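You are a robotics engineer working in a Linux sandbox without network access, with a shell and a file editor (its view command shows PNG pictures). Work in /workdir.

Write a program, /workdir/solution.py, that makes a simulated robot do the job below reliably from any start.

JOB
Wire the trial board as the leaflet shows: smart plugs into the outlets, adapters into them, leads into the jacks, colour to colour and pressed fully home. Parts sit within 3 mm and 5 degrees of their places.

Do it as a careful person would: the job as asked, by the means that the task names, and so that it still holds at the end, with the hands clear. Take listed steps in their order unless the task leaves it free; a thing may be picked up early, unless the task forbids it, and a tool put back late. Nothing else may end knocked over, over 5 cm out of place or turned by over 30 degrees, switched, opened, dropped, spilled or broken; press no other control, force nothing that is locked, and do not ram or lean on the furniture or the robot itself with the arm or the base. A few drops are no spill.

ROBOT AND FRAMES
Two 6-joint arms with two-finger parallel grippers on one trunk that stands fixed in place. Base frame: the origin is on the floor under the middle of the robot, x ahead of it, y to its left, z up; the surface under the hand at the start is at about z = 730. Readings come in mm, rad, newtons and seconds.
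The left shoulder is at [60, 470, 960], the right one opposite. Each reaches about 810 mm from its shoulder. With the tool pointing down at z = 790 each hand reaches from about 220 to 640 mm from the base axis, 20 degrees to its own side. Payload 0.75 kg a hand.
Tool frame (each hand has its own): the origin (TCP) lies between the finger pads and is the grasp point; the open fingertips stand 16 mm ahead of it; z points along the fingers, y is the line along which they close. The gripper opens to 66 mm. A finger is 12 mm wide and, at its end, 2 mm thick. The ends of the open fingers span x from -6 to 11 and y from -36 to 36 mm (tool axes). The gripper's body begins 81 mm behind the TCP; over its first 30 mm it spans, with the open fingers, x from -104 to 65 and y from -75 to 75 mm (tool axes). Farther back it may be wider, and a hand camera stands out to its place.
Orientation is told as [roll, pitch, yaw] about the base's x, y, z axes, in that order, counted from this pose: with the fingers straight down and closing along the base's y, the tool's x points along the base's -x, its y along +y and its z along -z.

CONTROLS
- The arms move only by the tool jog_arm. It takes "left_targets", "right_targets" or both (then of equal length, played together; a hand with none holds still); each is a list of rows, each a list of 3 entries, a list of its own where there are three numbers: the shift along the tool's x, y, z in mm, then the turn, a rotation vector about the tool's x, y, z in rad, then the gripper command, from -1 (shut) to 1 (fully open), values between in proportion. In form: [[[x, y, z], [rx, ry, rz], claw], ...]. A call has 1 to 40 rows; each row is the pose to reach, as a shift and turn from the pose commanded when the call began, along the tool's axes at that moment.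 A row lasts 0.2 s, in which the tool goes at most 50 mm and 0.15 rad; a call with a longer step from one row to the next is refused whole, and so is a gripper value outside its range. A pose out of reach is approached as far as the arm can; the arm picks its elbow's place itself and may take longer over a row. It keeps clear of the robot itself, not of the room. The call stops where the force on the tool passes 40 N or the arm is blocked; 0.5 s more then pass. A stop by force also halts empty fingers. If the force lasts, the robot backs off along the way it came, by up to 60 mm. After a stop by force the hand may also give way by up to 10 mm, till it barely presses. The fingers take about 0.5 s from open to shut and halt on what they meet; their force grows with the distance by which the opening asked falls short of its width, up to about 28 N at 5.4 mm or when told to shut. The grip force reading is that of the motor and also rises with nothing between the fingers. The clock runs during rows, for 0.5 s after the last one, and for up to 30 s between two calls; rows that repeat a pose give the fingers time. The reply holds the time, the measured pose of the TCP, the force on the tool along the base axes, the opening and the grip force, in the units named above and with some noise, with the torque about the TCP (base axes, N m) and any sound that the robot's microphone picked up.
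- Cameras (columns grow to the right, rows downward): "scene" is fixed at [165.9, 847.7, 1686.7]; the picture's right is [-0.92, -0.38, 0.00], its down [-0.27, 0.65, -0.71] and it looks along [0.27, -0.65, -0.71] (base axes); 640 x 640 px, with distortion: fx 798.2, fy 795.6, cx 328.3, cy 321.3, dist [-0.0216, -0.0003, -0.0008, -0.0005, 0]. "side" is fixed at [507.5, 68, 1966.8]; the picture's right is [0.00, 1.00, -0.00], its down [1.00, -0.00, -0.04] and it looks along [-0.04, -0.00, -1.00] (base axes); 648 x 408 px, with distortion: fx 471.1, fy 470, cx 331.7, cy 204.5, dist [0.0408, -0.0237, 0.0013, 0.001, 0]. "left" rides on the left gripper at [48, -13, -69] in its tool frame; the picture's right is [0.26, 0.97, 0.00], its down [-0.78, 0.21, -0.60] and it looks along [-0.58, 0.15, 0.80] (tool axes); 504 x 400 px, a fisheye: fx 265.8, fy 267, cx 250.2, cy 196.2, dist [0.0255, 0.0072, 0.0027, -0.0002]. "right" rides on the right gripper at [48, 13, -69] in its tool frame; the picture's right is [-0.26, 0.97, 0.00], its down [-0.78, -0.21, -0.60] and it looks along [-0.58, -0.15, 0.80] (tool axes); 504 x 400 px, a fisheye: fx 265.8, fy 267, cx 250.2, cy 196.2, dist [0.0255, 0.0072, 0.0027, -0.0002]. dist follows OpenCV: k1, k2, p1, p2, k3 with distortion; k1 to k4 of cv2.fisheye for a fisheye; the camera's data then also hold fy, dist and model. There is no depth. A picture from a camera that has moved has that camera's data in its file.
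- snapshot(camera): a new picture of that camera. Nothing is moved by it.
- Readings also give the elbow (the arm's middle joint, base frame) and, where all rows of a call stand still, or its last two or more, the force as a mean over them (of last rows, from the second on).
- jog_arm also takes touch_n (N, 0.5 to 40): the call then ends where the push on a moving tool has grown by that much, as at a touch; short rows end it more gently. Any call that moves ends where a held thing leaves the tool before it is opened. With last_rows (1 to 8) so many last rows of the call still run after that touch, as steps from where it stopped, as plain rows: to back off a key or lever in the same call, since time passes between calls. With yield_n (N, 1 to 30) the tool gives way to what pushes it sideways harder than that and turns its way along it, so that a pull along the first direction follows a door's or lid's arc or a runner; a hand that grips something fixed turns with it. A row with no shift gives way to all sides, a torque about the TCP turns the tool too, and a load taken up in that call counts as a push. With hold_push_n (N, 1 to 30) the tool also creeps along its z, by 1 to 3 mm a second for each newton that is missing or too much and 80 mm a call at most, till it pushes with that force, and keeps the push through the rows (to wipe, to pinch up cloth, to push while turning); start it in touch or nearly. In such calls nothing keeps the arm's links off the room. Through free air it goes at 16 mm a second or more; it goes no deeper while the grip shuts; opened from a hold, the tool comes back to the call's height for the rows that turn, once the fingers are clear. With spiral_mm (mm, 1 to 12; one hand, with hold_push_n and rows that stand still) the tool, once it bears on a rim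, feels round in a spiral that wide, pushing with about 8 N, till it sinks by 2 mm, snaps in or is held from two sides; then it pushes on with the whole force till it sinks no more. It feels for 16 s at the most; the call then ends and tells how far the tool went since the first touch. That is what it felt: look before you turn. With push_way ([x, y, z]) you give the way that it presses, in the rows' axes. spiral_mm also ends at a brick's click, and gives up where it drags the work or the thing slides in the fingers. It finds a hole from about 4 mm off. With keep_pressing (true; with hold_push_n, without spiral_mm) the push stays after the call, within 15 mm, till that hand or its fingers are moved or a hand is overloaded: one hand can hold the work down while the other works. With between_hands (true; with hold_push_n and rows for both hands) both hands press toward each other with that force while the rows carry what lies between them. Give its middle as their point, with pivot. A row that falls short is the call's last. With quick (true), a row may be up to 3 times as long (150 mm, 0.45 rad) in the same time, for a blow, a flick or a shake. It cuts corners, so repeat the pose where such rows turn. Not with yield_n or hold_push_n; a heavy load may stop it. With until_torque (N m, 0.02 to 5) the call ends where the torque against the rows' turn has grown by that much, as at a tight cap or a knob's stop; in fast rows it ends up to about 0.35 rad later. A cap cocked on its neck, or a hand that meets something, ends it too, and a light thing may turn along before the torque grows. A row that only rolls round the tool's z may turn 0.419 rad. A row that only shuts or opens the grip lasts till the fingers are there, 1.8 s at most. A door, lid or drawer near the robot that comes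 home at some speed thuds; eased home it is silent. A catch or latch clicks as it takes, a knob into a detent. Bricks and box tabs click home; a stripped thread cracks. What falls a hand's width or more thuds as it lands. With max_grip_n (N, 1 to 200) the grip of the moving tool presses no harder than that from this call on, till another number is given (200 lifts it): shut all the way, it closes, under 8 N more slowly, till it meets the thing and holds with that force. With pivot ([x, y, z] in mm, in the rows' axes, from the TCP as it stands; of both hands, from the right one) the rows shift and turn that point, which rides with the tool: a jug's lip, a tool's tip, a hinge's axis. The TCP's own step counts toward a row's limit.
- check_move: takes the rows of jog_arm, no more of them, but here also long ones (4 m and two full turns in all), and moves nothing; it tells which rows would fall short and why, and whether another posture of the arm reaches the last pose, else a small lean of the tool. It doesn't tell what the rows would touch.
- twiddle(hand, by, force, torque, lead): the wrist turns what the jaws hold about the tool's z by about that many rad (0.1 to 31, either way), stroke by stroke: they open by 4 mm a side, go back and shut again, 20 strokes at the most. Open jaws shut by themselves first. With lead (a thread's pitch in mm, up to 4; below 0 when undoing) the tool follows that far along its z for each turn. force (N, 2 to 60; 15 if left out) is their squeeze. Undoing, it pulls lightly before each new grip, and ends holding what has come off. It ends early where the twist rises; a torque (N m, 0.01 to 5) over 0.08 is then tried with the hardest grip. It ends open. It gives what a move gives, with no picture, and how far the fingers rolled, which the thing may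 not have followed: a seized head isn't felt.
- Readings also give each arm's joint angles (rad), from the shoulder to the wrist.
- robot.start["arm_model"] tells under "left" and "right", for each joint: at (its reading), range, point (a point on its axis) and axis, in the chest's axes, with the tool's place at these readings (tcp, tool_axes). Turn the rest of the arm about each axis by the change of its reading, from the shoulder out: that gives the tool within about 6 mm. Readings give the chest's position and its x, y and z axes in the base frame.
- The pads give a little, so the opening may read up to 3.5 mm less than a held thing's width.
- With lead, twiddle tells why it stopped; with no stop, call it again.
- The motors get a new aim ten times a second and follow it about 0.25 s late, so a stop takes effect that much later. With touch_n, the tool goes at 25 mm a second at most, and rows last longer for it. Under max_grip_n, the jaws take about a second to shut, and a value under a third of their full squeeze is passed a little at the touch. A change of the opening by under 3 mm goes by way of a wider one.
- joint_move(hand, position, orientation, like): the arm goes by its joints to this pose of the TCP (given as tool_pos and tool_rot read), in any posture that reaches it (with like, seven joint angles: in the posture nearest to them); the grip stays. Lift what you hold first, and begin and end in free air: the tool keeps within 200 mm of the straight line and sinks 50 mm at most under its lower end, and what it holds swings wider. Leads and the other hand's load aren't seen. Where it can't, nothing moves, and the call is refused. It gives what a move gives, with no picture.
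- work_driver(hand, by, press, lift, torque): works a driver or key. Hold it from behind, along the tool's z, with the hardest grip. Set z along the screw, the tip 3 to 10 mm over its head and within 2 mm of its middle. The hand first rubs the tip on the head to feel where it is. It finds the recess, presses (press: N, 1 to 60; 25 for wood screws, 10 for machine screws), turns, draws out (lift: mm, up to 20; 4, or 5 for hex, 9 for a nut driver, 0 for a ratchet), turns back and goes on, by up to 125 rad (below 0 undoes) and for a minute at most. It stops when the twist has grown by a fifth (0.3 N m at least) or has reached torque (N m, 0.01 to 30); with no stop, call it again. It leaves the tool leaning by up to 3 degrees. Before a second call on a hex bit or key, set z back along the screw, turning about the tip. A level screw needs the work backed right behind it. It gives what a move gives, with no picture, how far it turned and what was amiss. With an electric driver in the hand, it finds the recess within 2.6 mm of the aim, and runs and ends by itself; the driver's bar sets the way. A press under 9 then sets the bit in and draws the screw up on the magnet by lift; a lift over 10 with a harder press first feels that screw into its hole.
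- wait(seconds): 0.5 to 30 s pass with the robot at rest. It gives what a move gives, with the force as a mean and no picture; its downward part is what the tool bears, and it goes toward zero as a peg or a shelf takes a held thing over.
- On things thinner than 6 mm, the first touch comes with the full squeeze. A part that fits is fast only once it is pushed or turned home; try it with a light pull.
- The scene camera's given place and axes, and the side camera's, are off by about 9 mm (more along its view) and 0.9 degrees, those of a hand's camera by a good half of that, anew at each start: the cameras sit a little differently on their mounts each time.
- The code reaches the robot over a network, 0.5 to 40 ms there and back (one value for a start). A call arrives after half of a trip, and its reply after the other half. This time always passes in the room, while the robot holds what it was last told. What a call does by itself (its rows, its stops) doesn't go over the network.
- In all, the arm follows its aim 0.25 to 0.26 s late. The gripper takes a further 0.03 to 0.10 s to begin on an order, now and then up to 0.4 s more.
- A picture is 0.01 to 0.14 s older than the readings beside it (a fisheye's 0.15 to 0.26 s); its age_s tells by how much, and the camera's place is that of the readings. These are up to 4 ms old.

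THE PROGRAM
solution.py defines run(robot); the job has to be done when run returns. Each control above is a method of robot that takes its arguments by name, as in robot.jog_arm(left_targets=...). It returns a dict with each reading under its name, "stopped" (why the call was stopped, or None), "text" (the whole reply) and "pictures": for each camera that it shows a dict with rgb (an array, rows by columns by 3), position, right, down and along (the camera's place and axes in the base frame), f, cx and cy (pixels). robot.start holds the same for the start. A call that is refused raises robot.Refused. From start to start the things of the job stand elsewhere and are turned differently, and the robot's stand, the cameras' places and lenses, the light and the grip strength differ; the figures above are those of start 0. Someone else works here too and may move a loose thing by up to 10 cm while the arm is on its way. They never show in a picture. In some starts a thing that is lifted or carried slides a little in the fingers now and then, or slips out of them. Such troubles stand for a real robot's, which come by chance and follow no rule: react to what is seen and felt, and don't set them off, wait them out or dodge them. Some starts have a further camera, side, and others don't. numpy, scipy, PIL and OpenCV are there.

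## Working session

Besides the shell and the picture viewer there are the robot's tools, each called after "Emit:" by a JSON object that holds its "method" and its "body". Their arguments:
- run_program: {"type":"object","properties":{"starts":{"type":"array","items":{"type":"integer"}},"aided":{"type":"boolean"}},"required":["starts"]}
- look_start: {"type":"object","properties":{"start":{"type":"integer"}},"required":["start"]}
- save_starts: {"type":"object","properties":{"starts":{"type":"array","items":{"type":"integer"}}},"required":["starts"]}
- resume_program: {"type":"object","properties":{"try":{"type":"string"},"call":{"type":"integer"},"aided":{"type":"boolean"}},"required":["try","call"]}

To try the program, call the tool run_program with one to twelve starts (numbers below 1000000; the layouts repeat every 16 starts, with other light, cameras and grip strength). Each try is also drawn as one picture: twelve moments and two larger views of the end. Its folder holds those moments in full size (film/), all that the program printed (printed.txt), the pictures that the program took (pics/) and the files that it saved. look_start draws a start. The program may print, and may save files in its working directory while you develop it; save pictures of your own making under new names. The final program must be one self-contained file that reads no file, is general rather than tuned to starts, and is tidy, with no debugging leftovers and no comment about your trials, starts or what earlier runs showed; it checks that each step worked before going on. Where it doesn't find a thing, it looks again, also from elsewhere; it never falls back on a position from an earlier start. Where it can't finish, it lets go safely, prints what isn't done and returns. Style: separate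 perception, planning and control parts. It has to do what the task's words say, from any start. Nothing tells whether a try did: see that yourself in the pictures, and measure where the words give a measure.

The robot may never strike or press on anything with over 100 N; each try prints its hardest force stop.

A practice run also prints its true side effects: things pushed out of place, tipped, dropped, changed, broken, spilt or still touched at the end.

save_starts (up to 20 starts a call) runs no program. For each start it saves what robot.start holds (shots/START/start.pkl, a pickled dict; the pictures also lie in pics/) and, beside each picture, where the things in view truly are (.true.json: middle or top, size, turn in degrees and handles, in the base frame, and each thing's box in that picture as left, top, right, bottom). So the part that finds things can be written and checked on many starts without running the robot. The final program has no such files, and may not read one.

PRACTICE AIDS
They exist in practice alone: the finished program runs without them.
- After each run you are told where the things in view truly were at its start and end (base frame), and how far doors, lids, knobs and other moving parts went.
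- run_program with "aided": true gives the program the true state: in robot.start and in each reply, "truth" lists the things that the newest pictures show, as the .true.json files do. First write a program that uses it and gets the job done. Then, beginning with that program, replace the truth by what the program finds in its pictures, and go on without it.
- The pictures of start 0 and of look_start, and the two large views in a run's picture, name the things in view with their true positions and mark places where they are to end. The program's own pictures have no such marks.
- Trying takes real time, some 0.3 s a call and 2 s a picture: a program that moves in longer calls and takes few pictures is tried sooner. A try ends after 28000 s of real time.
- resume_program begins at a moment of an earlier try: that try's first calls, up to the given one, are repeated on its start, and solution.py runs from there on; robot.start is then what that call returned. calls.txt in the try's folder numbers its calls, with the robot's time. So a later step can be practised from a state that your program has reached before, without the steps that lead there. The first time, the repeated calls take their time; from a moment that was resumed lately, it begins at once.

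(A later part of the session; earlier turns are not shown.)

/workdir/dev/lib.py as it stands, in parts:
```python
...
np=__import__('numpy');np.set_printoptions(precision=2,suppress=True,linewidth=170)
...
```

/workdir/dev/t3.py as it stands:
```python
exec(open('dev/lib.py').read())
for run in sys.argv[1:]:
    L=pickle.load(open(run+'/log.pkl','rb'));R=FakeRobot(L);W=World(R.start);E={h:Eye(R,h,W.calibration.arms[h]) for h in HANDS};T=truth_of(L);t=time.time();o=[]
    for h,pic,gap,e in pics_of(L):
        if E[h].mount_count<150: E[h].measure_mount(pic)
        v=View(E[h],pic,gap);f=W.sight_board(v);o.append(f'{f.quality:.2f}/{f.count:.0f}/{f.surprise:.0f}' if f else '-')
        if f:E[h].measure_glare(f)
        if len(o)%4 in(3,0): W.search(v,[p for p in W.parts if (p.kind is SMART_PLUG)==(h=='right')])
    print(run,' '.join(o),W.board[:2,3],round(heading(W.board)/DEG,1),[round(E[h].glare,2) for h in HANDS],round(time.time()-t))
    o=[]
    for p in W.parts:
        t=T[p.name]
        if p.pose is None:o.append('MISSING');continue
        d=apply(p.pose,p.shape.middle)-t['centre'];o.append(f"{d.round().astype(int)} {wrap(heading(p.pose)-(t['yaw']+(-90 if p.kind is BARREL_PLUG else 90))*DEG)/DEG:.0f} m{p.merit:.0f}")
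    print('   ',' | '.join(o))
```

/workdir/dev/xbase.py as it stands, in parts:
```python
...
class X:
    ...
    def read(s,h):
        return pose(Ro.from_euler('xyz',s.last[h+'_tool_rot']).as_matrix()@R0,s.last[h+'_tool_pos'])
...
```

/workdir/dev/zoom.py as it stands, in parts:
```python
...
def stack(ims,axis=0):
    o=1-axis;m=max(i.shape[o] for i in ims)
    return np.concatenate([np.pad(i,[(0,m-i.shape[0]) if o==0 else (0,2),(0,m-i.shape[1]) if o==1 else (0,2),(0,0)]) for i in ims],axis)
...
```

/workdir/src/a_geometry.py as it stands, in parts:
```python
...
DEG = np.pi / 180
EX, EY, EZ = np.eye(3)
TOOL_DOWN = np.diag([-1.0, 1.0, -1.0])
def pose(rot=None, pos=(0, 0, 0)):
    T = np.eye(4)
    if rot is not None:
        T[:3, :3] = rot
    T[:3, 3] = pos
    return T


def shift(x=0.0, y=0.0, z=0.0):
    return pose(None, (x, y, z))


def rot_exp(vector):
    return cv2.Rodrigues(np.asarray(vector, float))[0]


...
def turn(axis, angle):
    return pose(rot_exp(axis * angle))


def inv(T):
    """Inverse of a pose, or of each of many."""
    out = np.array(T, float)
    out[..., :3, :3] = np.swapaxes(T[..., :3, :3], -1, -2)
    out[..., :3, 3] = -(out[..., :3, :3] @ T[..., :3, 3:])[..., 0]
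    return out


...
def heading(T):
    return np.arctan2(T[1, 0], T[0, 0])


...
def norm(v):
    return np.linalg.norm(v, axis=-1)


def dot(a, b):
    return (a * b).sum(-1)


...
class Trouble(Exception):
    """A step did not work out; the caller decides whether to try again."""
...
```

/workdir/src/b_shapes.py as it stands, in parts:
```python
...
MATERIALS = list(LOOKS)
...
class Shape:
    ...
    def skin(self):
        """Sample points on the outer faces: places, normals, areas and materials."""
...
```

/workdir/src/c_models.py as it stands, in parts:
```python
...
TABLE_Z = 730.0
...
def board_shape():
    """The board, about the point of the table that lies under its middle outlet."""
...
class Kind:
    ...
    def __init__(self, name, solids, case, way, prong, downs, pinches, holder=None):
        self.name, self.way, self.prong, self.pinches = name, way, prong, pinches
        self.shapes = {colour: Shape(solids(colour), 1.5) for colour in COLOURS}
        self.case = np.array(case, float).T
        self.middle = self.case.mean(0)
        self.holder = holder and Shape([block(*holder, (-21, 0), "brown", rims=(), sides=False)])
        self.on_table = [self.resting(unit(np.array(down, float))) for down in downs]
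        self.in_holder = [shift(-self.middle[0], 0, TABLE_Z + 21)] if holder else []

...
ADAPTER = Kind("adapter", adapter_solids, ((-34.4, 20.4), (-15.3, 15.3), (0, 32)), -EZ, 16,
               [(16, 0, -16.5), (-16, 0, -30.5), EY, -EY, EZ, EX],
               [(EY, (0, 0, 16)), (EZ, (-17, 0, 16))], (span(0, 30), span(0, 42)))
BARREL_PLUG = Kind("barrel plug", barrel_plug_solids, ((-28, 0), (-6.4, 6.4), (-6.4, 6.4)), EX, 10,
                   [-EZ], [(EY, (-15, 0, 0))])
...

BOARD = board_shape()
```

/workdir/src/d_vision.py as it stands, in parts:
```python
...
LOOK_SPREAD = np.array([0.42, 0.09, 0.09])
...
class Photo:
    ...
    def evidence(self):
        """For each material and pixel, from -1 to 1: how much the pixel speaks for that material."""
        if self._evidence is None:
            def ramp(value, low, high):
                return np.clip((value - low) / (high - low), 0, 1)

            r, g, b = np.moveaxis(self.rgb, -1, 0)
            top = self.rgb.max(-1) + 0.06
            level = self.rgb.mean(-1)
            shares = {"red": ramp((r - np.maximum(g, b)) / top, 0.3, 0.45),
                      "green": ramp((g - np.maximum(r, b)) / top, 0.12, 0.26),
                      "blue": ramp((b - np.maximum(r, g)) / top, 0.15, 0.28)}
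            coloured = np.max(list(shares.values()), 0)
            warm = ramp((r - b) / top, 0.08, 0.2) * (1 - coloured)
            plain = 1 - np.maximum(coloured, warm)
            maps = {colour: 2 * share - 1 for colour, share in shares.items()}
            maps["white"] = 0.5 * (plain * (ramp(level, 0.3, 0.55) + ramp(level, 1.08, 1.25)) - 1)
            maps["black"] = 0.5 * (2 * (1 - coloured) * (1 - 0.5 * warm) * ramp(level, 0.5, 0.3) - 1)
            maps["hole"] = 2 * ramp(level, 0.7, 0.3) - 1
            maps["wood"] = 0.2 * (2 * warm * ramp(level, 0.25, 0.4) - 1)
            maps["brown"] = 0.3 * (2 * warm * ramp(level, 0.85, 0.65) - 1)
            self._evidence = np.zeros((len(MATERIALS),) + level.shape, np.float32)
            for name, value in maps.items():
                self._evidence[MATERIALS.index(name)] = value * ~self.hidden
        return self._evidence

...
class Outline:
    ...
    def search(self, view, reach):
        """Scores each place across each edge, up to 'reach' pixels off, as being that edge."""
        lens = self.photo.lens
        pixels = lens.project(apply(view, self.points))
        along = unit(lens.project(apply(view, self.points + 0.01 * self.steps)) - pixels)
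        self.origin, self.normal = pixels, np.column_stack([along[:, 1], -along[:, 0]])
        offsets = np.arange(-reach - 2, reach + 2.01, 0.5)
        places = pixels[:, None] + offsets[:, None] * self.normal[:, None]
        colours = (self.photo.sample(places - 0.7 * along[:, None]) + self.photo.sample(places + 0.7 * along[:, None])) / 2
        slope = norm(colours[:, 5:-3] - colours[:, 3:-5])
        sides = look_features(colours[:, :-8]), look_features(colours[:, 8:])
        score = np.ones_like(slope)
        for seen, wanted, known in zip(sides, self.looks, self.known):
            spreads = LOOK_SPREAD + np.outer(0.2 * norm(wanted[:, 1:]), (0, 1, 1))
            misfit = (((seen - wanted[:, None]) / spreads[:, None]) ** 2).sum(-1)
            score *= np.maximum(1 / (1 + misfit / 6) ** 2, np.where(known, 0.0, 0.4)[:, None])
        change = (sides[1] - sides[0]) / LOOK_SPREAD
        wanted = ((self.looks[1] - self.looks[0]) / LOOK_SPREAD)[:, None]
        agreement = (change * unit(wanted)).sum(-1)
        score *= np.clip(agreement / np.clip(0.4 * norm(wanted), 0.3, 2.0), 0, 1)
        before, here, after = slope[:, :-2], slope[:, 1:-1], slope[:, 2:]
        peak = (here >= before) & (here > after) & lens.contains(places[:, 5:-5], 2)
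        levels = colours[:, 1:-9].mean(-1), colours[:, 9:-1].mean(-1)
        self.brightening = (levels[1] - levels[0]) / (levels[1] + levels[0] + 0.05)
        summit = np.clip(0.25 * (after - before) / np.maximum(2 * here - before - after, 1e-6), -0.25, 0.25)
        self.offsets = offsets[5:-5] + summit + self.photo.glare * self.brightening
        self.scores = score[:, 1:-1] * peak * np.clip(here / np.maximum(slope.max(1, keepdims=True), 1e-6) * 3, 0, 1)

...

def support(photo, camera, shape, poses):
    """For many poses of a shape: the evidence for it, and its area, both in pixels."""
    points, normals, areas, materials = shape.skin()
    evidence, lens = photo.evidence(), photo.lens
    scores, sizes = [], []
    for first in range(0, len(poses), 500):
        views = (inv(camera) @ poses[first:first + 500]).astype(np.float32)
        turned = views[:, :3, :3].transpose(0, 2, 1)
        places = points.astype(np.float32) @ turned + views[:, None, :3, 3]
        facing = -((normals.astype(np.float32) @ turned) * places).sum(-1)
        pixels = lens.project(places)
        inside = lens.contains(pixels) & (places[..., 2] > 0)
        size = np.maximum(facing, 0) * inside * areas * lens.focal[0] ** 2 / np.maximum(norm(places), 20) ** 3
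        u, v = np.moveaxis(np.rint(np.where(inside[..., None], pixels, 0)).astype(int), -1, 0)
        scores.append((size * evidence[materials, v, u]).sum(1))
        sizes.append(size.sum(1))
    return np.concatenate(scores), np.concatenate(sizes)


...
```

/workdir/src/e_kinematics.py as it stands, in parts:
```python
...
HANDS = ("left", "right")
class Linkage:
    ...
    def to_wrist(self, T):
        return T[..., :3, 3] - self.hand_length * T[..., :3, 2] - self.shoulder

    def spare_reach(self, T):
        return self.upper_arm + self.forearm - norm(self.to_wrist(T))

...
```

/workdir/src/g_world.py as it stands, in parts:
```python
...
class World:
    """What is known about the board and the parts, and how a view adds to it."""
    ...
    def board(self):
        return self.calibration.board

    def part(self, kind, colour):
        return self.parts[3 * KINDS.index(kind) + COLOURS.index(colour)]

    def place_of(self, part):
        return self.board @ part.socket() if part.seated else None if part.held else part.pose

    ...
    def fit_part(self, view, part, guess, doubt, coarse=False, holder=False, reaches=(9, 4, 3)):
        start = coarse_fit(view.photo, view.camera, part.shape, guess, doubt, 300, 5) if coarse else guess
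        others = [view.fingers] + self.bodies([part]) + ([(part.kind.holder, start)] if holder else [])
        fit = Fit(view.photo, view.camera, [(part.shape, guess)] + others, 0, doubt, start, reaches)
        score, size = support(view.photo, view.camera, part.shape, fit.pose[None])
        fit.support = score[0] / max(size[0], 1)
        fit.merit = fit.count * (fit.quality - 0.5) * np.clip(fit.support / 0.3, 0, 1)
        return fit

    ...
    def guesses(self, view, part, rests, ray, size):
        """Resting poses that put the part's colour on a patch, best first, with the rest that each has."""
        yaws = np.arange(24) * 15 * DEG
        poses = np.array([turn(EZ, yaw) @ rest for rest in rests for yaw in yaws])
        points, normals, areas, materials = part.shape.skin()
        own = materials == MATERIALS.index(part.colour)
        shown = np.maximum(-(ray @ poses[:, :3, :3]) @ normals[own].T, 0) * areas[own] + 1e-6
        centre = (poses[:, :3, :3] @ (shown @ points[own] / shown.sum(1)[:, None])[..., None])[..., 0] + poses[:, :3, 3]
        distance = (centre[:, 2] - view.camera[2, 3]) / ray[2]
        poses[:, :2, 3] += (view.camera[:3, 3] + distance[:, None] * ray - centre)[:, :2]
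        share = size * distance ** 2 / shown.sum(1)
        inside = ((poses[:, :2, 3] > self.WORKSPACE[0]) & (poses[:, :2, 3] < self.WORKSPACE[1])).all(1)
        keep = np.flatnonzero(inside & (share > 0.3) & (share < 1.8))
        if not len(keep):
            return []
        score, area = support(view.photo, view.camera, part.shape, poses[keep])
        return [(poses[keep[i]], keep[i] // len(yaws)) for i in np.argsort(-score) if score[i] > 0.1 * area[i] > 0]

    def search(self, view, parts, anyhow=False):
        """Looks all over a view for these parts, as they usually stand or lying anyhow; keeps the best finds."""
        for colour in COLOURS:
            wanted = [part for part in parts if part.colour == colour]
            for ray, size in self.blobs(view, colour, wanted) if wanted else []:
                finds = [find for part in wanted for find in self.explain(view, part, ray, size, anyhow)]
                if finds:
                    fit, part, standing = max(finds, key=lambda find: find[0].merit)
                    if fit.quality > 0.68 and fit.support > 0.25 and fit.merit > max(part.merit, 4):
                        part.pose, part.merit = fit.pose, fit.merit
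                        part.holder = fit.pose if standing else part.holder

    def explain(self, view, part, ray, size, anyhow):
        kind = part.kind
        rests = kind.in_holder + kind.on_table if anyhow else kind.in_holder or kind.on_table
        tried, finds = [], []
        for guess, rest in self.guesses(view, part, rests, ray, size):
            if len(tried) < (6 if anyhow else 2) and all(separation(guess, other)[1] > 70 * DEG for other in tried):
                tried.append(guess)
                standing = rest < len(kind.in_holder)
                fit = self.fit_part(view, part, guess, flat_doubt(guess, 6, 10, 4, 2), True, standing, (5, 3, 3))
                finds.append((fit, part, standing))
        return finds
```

View /workdir/v/a.png

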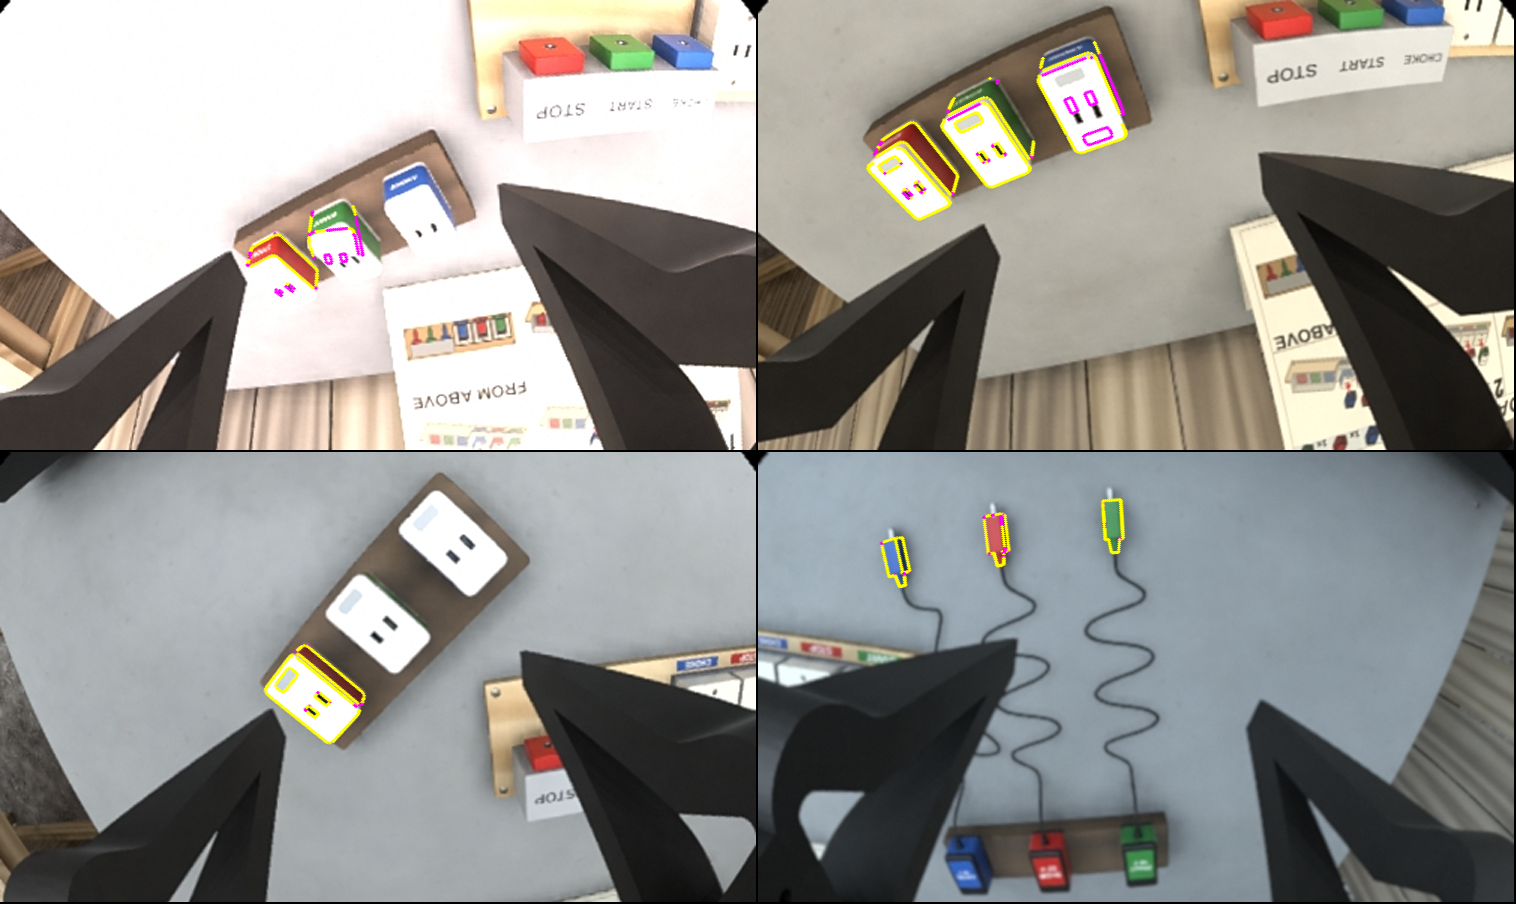

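```bash
cd /workdir; python3 - <<'E'
p='/workdir/src/d_vision.py';s=open(p).read()
s=s.replace('''            spreads = LOOK_SPREAD + np.outer(0.2 * norm(wanted[:, 1:]), (0, 1, 1))
            misfit = (((seen - wanted[:, None]) / spreads[:, None]) ** 2).sum(-1)
''','''            tint = wanted[:, None] * (0, 1, 1)
            paling = np.clip(dot(wanted[:, None] - seen, tint) / (dot(tint, tint) + 1e-6), -0.2, 0.4)
            misfit = (((seen + paling[..., None] * tint - wanted[:, None]) / LOOK_SPREAD) ** 2).sum(-1)
''')
s=s.replace('''            maps["white"] = 0.5 * (plain * (ramp(level, 0.3, 0.55) + ramp(level, 1.08, 1.25)) - 1)
''','''            bright = np.maximum(ramp(level, 1.08, 1.25), 0.4 * ramp(level / self.ceiling.mean(), 0.95, 0.99))
            maps["white"] = 0.5 * (plain * (ramp(level, 0.3, 0.55) + bright) - 1)
''')
s=s.replace('''def support(photo, camera, shape, poses):
    """For many poses of a shape: the evidence for it, and its area, both in pixels."""
    points, normals, areas, materials = shape.skin()
''','''def support(photo, camera, shape, poses, only=None):
    """For many poses of a shape, or of only one material of it: the evidence and the area, in pixels."""
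    points, normals, areas, materials = shape.skin()
    if only is not None:
        areas = areas * (materials == MATERIALS.index(only))
''')
s=s.replace('''        scores.append((size * evidence[materials, v, u]).sum(1))
        sizes.append(size.sum(1))''','''        scores.append((size * evidence[materials, v, u]).sum(1))
        sizes.append((size * ~photo.hidden[v, u]).sum(1))''')
open(p,'w').write(s)
p='/workdir/src/g_world.py';s=open(p).read()
s=s.replace("part.shape, fit.pose[None])","part.shape, fit.pose[None], part.colour)").replace("if score[i] > 0.1 * area[i] > 0]","if score[i] > 0]").replace("score, area = support(view.photo, view.camera, part.shape, poses[keep])","score = support(view.photo, view.camera, part.shape, poses[keep])[0]")
s=s.replace("(share > 0.3) & (share < 1.8)","(share > 0.25) & (share < 2.5)").replace("(6 if anyhow else 2)","(7 if anyhow else 3)").replace("fit.support > 0.25","fit.support > 0.15")
open(p,'w').write(s)
E
sed -i 's/\[round(E\[h\].glare,2) for h in HANDS\]/np.array([E[h].glare for h in HANDS])/' dev/t3.py
OMP_NUM_THREADS=1 python3 dev/t3.py runs/007_start{1,3,4,7} > /tmp/o1 2>&1 & OMP_NUM_THREADS=1 python3 dev/t3.py runs/007_start{10,11,12,15} | grep -v runs | sed 's/\[[^]]*\]//g'; wait; grep -v runs /tmp/o1| sed 's/\[[^]]*\]//g'
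```

```text
     -2 m31 |  -1 m41 |  -2 m29 |  -180 m12 |  0 m40 |  0 m52 |  3 m20 | MISSING |  1 m21
     -0 m25 |  0 m23 |  1 m18 |  1 m38 |  1 m33 |  0 m44 |  1 m21 |  0 m18 |  0 m20
    MISSING |  -1 m50 | MISSING |  -1 m38 |  -1 m34 |  -2 m49 |  -1 m16 |  -2 m19 |  -3 m20
    MISSING |  179 m19 | MISSING |  -0 m31 |  1 m34 |  -0 m34 |  -0 m17 |  -0 m16 |  -2 m16
     -1 m35 |  -1 m40 |  -1 m39 |  1 m40 |  -0 m33 |  -1 m40 |  1 m18 |  0 m19 |  -1 m20
     0 m33 |  -0 m43 |  -0 m42 |  1 m28 |  1 m23 |  0 m31 |  0 m15 |  0 m14 |  0 m16
     0 m41 |  -0 m36 |  -1 m37 |  1 m39 |  1 m40 |  0 m51 |  1 m20 |  1 m23 |  -1 m21
    MISSING |  0 m43 | MISSING |  1 m31 |  0 m29 |  0 m31 |  0 m14 |  1 m16 |  0 m16
```

```bash
cd /workdir; cat > src/h_planner.py <<'E'
# =============================================================================
# Planning: grasps, hand-overs and paths
# =============================================================================

APPROACH = 45.0  # a grasp is looked at from this far back along the fingers
SPARE_OPENING = 18.0
PLINTH = (np.eye(4), np.array([[-400, -900, 0], [185, 900, 835]]))


def box_points(box, counts=(3, 3, 3)):
    return np.stack(np.meshgrid(*map(np.linspace, box[0], box[1], counts)), -1).reshape(-1, 3)


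def hand_points(gap):
    """Points on the fingers, the gripper's body and the camera, in the tool's axes."""
    depths, sections = [-81, -35, 18], np.array([[-26, 29, 6.6, 24.5], [-21, 29, 4.7, 24], [-1, 8, 0, 1]])
    points = []
    for z in (18, 12, 6, 0, -8, -16, -25, -35, -48, -62):
        back, front, inner, outer = (np.interp(z, depths, column) for column in sections.T)
        points += [(x, side * (gap / 2 + y), z) for side in (1, -1)
                   for x, y in ((back, outer), ((back + front) / 2, outer), (front, outer), (front, inner), (back, inner))]
    return np.r_[points, box_points([(-104, -75, -140), (65, 75, -81)], (6, 6, 2)),
                 box_points([(35, -32, -81), (68, 32, -62)], (2, 3, 2))]


def looking_pose(position, pitch, yaw=0.0):
    """Tool pose with the fingers leaning ahead by 'pitch' degrees and the camera behind them."""
    return pose(rot_exp(EZ * yaw * DEG) @ rot_exp(-EY * pitch * DEG) @ TOOL_DOWN, position)


def moved_by(poses, step):
    """The poses shifted by a step along the base axes."""
    out = np.array(poses)
    out[..., :3, 3] += step
    return out


@lru_cache(maxsize=None)
def grasps_of(kind):
    """Tool poses in a part's axes, and the width that each grips."""
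    pad = np.array([3.0, 0, 12.0 if kind is BARREL_PLUG else 8.0])
    poses, widths = [], []
    for axis, point in kind.pinches:
        for y in (axis, -axis):
            for angle in np.arange(48) * 7.5 * DEG:
                z = rot_exp(axis * angle) @ EX
                rot = np.column_stack([np.cross(y, z), y, z])
                poses.append(pose(rot, point - rot @ pad))
                widths.append(axis @ (kind.case[1] - kind.case[0]))
    return np.array(poses), np.array(widths)


class Obstacles:
    """The table and the boxes on it."""

    def __init__(self, world, without=None, leads=False):
        boxes = [PLINTH] + [(world.board, box) for box in BOARD_BOXES]
        for part in world.parts:
            place = world.place_of(part)
            if part.holder is not None:
                boxes.append((part.holder, np.array([part.kind.holder.low, part.kind.holder.high])))
            if part is not without and place is not None:
                boxes.append((place, part.kind.bulk))
                if leads and part.seated and part.kind is ADAPTER:
                    boxes.append((place, HANGING_LEAD))
        self.boxes = [(inv(T @ shift(*box.mean(0))), (box[1] - box[0]) / 2) for T, box in boxes]

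    def clearance(self, poses, points, table=True):
        """For each pose: the least distance of the points that ride with it from any obstacle."""
        places = (points @ np.swapaxes(poses[:, :3, :3], 1, 2) + poses[:, None, :3, 3]).astype(np.float32)
        least = places[..., 2].min(1) - TABLE_Z if table else np.full(len(poses), np.inf)
        for T, half in self.boxes:
            beyond = np.abs(places @ T[:3, :3].T.astype(np.float32) + T[:3, 3].astype(np.float32)) - half.astype(np.float32)
            least = np.minimum(least, np.maximum(np.maximum(beyond[..., 0], beyond[..., 1]), beyond[..., 2]).min(1))
        return least


def posture_cost(model, tools):
    """How awkward each tool pose is for an arm; infinite where it can't be had."""
    linkage = model.linkage
    angles, spare = model.angles(tools), linkage.spare_reach(tools)
    room = np.minimum(angles - linkage.limits[0], linkage.limits[1] - angles).min(-1)
    tilt = np.arccos(np.clip(-tools[..., 2, 2], -1, 1))
    cost = (2 * np.maximum(1 - spare / 45, 0) ** 2 + (tilt / (45 * DEG)) ** 4 + 0.1 * tilt
            + 3 * np.maximum(0.6 - angles[..., 4], 0) + 2 * np.maximum(0.4 - room, 0) + 0.03 * angles[..., 5] ** 2)
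    return np.where((spare > 7) & (room > 0.1) & (angles[..., 4] > 0.2) & (tilt < 58 * DEG), cost, np.inf)


class GraspPlan:
    """The cheapest way to get one part into its socket, with stops on the table for a new grip if need be."""

    STOP = 1.5

    def __init__(self, world, part):
        self.world, self.part, self.kind = world, part, part.kind
        self.models = [world.calibration.arms[hand] for hand in HANDS]
        self.obstacles = Obstacles(world, part)
        self.grasps, self.widths = grasps_of(part.kind)
        self.stations = self.free_stations()
        at_station = self.rest_cost(self.stations, self.grasps, self.widths, thrifty=True)
        self.to_go = self.seat_cost(self.grasps, self.widths)
        for _ in range(2):
            self.station_to_go = (at_station + self.to_go[:, None]).min((0, 2)) + self.STOP
            self.to_go = np.minimum(self.to_go, (at_station + self.station_to_go[:, None]).min(1))

    def free_stations(self):
        """Poses in which the part could lie on free table between the arms."""
        spots = np.array([shift(x, y, 0) for x in range(290, 441, 35) for y in range(-120, 121, 40)])
        room = Obstacles(self.world, self.part, leads=True).clearance(spots, np.array([[0, 0, TABLE_Z + 5]]), table=False)
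        spots = spots[room > min(85, room.max() - 15)]
        spots = spots[::max(1, len(spots) // 9)]
        yaws = np.array([turn(EZ, yaw * DEG) for yaw in range(0, 360, 20)])
        return (spots[:, None, None] @ yaws[:, None] @ np.array(self.kind.on_table)).reshape(-1, 4, 4)

    def path_cost(self, paths, widths, thrifty=False):
        """For each hand and each row of tool poses: the worst posture, or infinite where anything is in the way."""
        cost = np.full((len(HANDS), len(paths)), np.inf)
        upright = np.flatnonzero(paths[:, 0, 2, 2] < -0.5)
        for hand, model in enumerate(self.models):
            cost[hand, upright] = posture_cost(model, paths[upright]).max(1)
        for width in np.unique(widths):
            rows = np.flatnonzero(np.isfinite(cost.min(0)) & (widths == width))
            points = hand_points(width + SPARE_OPENING)
            if thrifty:
                points, checked = points[ConvexHull(points).vertices], paths[rows, :1]
            else:
                checked = paths[rows]
            if len(rows):
                flat = checked.reshape(-1, 4, 4)
                room = self.obstacles.clearance(flat, points, table=False).reshape(len(rows), -1).min(1)
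                height = (paths[rows, 0, 2, :3] @ points.T + paths[rows, 0, 2, 3:] - TABLE_Z - 10 * (points[:, 2] < -50)).min(1)
                cost[:, rows] += np.where((room > 0) & (height > -1), 2 * np.maximum(1 - room / 8, 0), np.inf)
        return cost

    def rest_cost(self, places, grasps, widths, thrifty=False):
        """Cost of taking the part from each place, or of leaving it there, for each hand and grasp."""
        tools = (places[:, None] @ grasps).reshape(-1, 4, 4)
        paths = np.stack([tools, tools @ shift(z=-APPROACH), moved_by(tools, 25 * EZ)], 1)
        return self.path_cost(paths, np.tile(widths, len(places)), thrifty).reshape(len(HANDS), len(places), -1)

    def seat_cost(self, grasps, widths):
        """Cost of the insertion for each hand and grasp; the camera has to look on from the robot's side."""
        socket = self.world.board @ self.part.socket()
        tools = socket @ grasps
        paths = np.stack([tools, tools @ shift(z=-APPROACH),
                          moved_by(tools, -(self.kind.prong + 18) * socket[:3, :3] @ self.kind.way)], 1)
        pitch = np.arctan2(grasps[:, 0, 2], -grasps[:, 2, 2])
        usable = (grasps[:, 1, 1] > 0.9) & (pitch > -20 * DEG)
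        return self.path_cost(paths, widths) + np.where(usable, 0.5 * ((pitch - 15 * DEG) / (30 * DEG)) ** 2, np.inf)

    def pick(self, place):
        """The hand, grasp and width with which to take the part from this place."""
        cost = self.rest_cost(place[None], self.grasps, self.widths)[:, 0] + self.to_go
        hand, grasp = np.unravel_index(cost.argmin(), cost.shape)
        if not np.isfinite(cost[hand, grasp]):
            raise Trouble("no way to grasp the " + self.part.name)
        return HANDS[hand], self.grasps[grasp], self.widths[grasp]

    def next_stop(self, hand, grasp, width):
        """Where to put down the part that is held so, or None where it can go straight into its socket."""
        row, grasps, widths = HANDS.index(hand), grasp[None], np.array([width])
        by_station = self.rest_cost(self.stations, grasps, widths)[row, :, 0] + self.station_to_go
        direct = self.seat_cost(grasps, widths)[row, 0]
        if not np.isfinite(min(direct, by_station.min())):
            raise Trouble("no way to put down the " + self.part.name)
        return None if direct < by_station.min() + 1 else self.stations[by_station.argmin()]


def raised(linkage, tool, height):
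    """The tool pose lifted to a height, and drawn toward the shoulder as far as the arm's reach asks."""
    tool = moved_by(tool, max(height - tool[2, 3], 0) * EZ)
    wrist, reach = linkage.to_wrist(tool), linkage.upper_arm + linkage.forearm - 12
    share = np.sqrt(max(reach ** 2 - wrist[2] ** 2, 0)) / norm(wrist[:2])
    return moved_by(tool, min(share - 1, 0) * wrist * (1, 1, 0))


def route(model, obstacles, points, start, goal):
    """Postures that lead from one posture to another, going only as high as the obstacles ask."""
    ends = model.tool(np.array([start, goal]))
    end_room = obstacles.clearance(ends, points)
    best, best_lack = None, np.inf
    for height in (None, 790, 830, 870, 910, 960):
        path = [start, goal]
        if height:
            path[1:1] = [model.angles(raised(model.linkage, end, height)) for end in ends if end[2, 3] < height - 3]
        elif norm(ends[0, :2, 3] - ends[1, :2, 3]) > 70 and ends[:, 2, 3].min() < 790:
            continue
        tools = model.tool(np.concatenate([np.linspace(a, b, int(np.abs(b - a).max() / 0.03) + 3) for a, b in zip(path, path[1:])]))
        from_ends = norm(tools[:, None, :3, 3] - ends[:, :3, 3])
        wanted = np.minimum((end_room - 2 + 0.15 * from_ends).min(1), 20)
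        lack = (wanted - obstacles.clearance(tools, points)).max()
        if lack <= 0:
            return path[1:]
        if lack < best_lack:
            best, best_lack = path[1:], lack
    if best_lack > 15:
        raise Trouble("no free path")
    return best


E
python3 - <<'E'
p='/workdir/src/c_models.py';s=open(p).read()
s=s.replace('''BOARD = board_shape()
''','''BOARD = board_shape()
BOARD_BOXES = np.array([[(-50, -265, 0), (60, 110, 11.5)], [(-35, -96.5, 0), (35, 96.5, 39)],
                        [(7, -248, 0), (52, -100, 60.5)], [(-5, -240, 25), (8, -108, 57)]])
HANGING_LEAD = np.array([(-110, -12, -75), (-45, 12, 20)])
''')
s=s.replace('''        self.middle = self.case.mean(0)
''','''        self.middle = self.case.mean(0)
        self.bulk = np.array([self.shapes["red"].low, self.shapes["red"].high])
''')
open(p,'w').write(s)
E
cat > dev/t4.py <<'E'
exec(open('dev/lib.py').read())
def ypr(T):
    z=T[:3,2];return f"{np.degrees(np.arccos(-z[2])):.0f}"
for n in map(int,sys.argv[1:]):
    s=pickle.load(open(f'shots/{n}/start.pkl','rb'));W=World(s);W.calibration.board=shift(502,130 if n==1 else 30,730);T={}
    for f in glob.glob(f'shots/{n}/pics/*.true.json'):
        for t in json.load(open(f))['things']:T[t['name']]=t
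    for p in W.parts:
        if p.name not in T: continue
        t=T[p.name];k=p.kind;R=turn(EZ,(t['yaw']+(-90 if k is BARREL_PLUG else 90))*DEG)
        p.pose=shift(*t['centre'][:2],0)@R@(k.in_holder or k.on_table)[0];p.holder=p.pose if k.holder else None
    print('start',n)
    for p in W.parts:
        if p.pose is None: continue
        t=time.time();o=p.name[:9]
        try:
            G=GraspPlan(W,p);place=p.pose
            while place is not None:
                h,g,w=G.pick(place);o+=f" {h[0]} p{np.degrees(np.arctan2(g[0,2],-g[2,2])):.0f}{'' if g[1,1]>.9 else '*'} tilt{ypr(place@g)} sp{G.models[HANDS.index(h)].linkage.spare_reach(place@g):.0f}"
                place=G.next_stop(h,g,w)
                if place is not None:o+=f" ->[{place[0,3]:.0f},{place[1,3]:.0f} y{heading(place)/DEG:.0f} x^{np.degrees(np.arcsin(place[2,0])):.0f} tilt{ypr(place@g)}]"
            o+=f" seat sp{G.models[HANDS.index(h)].linkage.spare_reach(W.board@p.socket()@g):.0f}"
        except Trouble as e:o+=str(e)
        print('  ',o,round(time.time()-t,1));p.seated=True
E
python3 dev/t4.py 0 3 12
```

```text
start 0
   blue smar r p30 tilt30 sp36 seat sp53 5.8
   red smart r p15* tilt15 sp88 ->[332,-0 y180 x^-36 tilt21] l p23 tilt14 sp91 seat sp34 5.8
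   green sma r p30 tilt30 sp83 ->[287,-46 y60 x^-36 tilt6] l p15 tilt21 sp90 seat sp63 5.9
   blue adap l p30 tilt30 sp53 ->[331,-0 y180 x^-44 tilt14] r p30 tilt14 sp92 seat sp52 4.6
   red adapt l p23 tilt23 sp52 seat sp31 4.6
   green ada l p15 tilt15 sp35 seat sp60 2.9
   blue barr l p0* tilt0 sp222 ->[292,54 y80 x^0 tilt0] r p15 tilt15 sp97 seat sp78 0.5
   red barre l p8* tilt8 sp229 ->[292,54 y80 x^0 tilt8] r p15 tilt15 sp97 seat sp144 0.6
   green bar l p8* tilt8 sp243 ->[292,54 y80 x^0 tilt8] r p15 tilt15 sp97 seat sp112 0.6
start 3
   blue smar r p15 tilt15 sp160 seat sp20 6.1
   red smart r p8 tilt8 sp149 ->[287,46 y-60 x^-36 tilt29] l p23 tilt14 sp63 seat sp34 6.6
   green sma r p8 tilt8 sp147 ->[287,46 y-60 x^-36 tilt29] l p23 tilt14 sp63 seat sp82 6.2
   blue adapno way to grasp the blue adapter 4.7
   red adapt l p38* tilt38 sp31 ->[287,115 y60 x^-44 tilt7] l p30 tilt14 sp210 seat sp48 5.1
   green ada l p30 tilt30 sp49 seat sp97 2.8
   blue barr l p15 tilt15 sp59 ->[304,0 y0 x^0 tilt15] r p15 tilt15 sp103 seat sp78 0.5
   red barre l p-8* tilt8 sp173 ->[292,14 y80 x^0 tilt8] r p15 tilt15 sp133 seat sp144 0.6
   green bar l p0* tilt0 sp209 ->[292,54 y80 x^0 tilt0] r p15 tilt15 sp97 seat sp112 0.5
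start 12
   blue smar r p15 tilt15 sp290 seat sp20 7.3
   red smart r p0 tilt0 sp215 ->[287,46 y-60 x^-36 tilt36] l p23 tilt14 sp63 seat sp34 7.8
   green sma r p0 tilt0 sp231 ->[338,0 y0 x^27 tilt27] l p8 tilt34 sp110 seat sp43 7.1
   blue adap l p30 tilt30 sp71 ->[331,-0 y180 x^-44 tilt14] r p30 tilt14 sp93 seat sp52 5.8
   red adapt l p23 tilt23 sp98 seat sp31 1.9
   green ada l p15 tilt15 sp109 seat sp60 1.9
   blue barr l p0* tilt0 sp199 ->[292,54 y80 x^0 tilt0] r p15 tilt15 sp97 seat sp78 0.5
   red barre l p8* tilt8 sp246 ->[292,54 y80 x^0 tilt8] r p15 tilt15 sp97 seat sp144 0.5
   green bar l p8* tilt8 sp298 ->[292,54 y80 x^0 tilt8] r p15 tilt15 sp97 seat sp112 0.5
```

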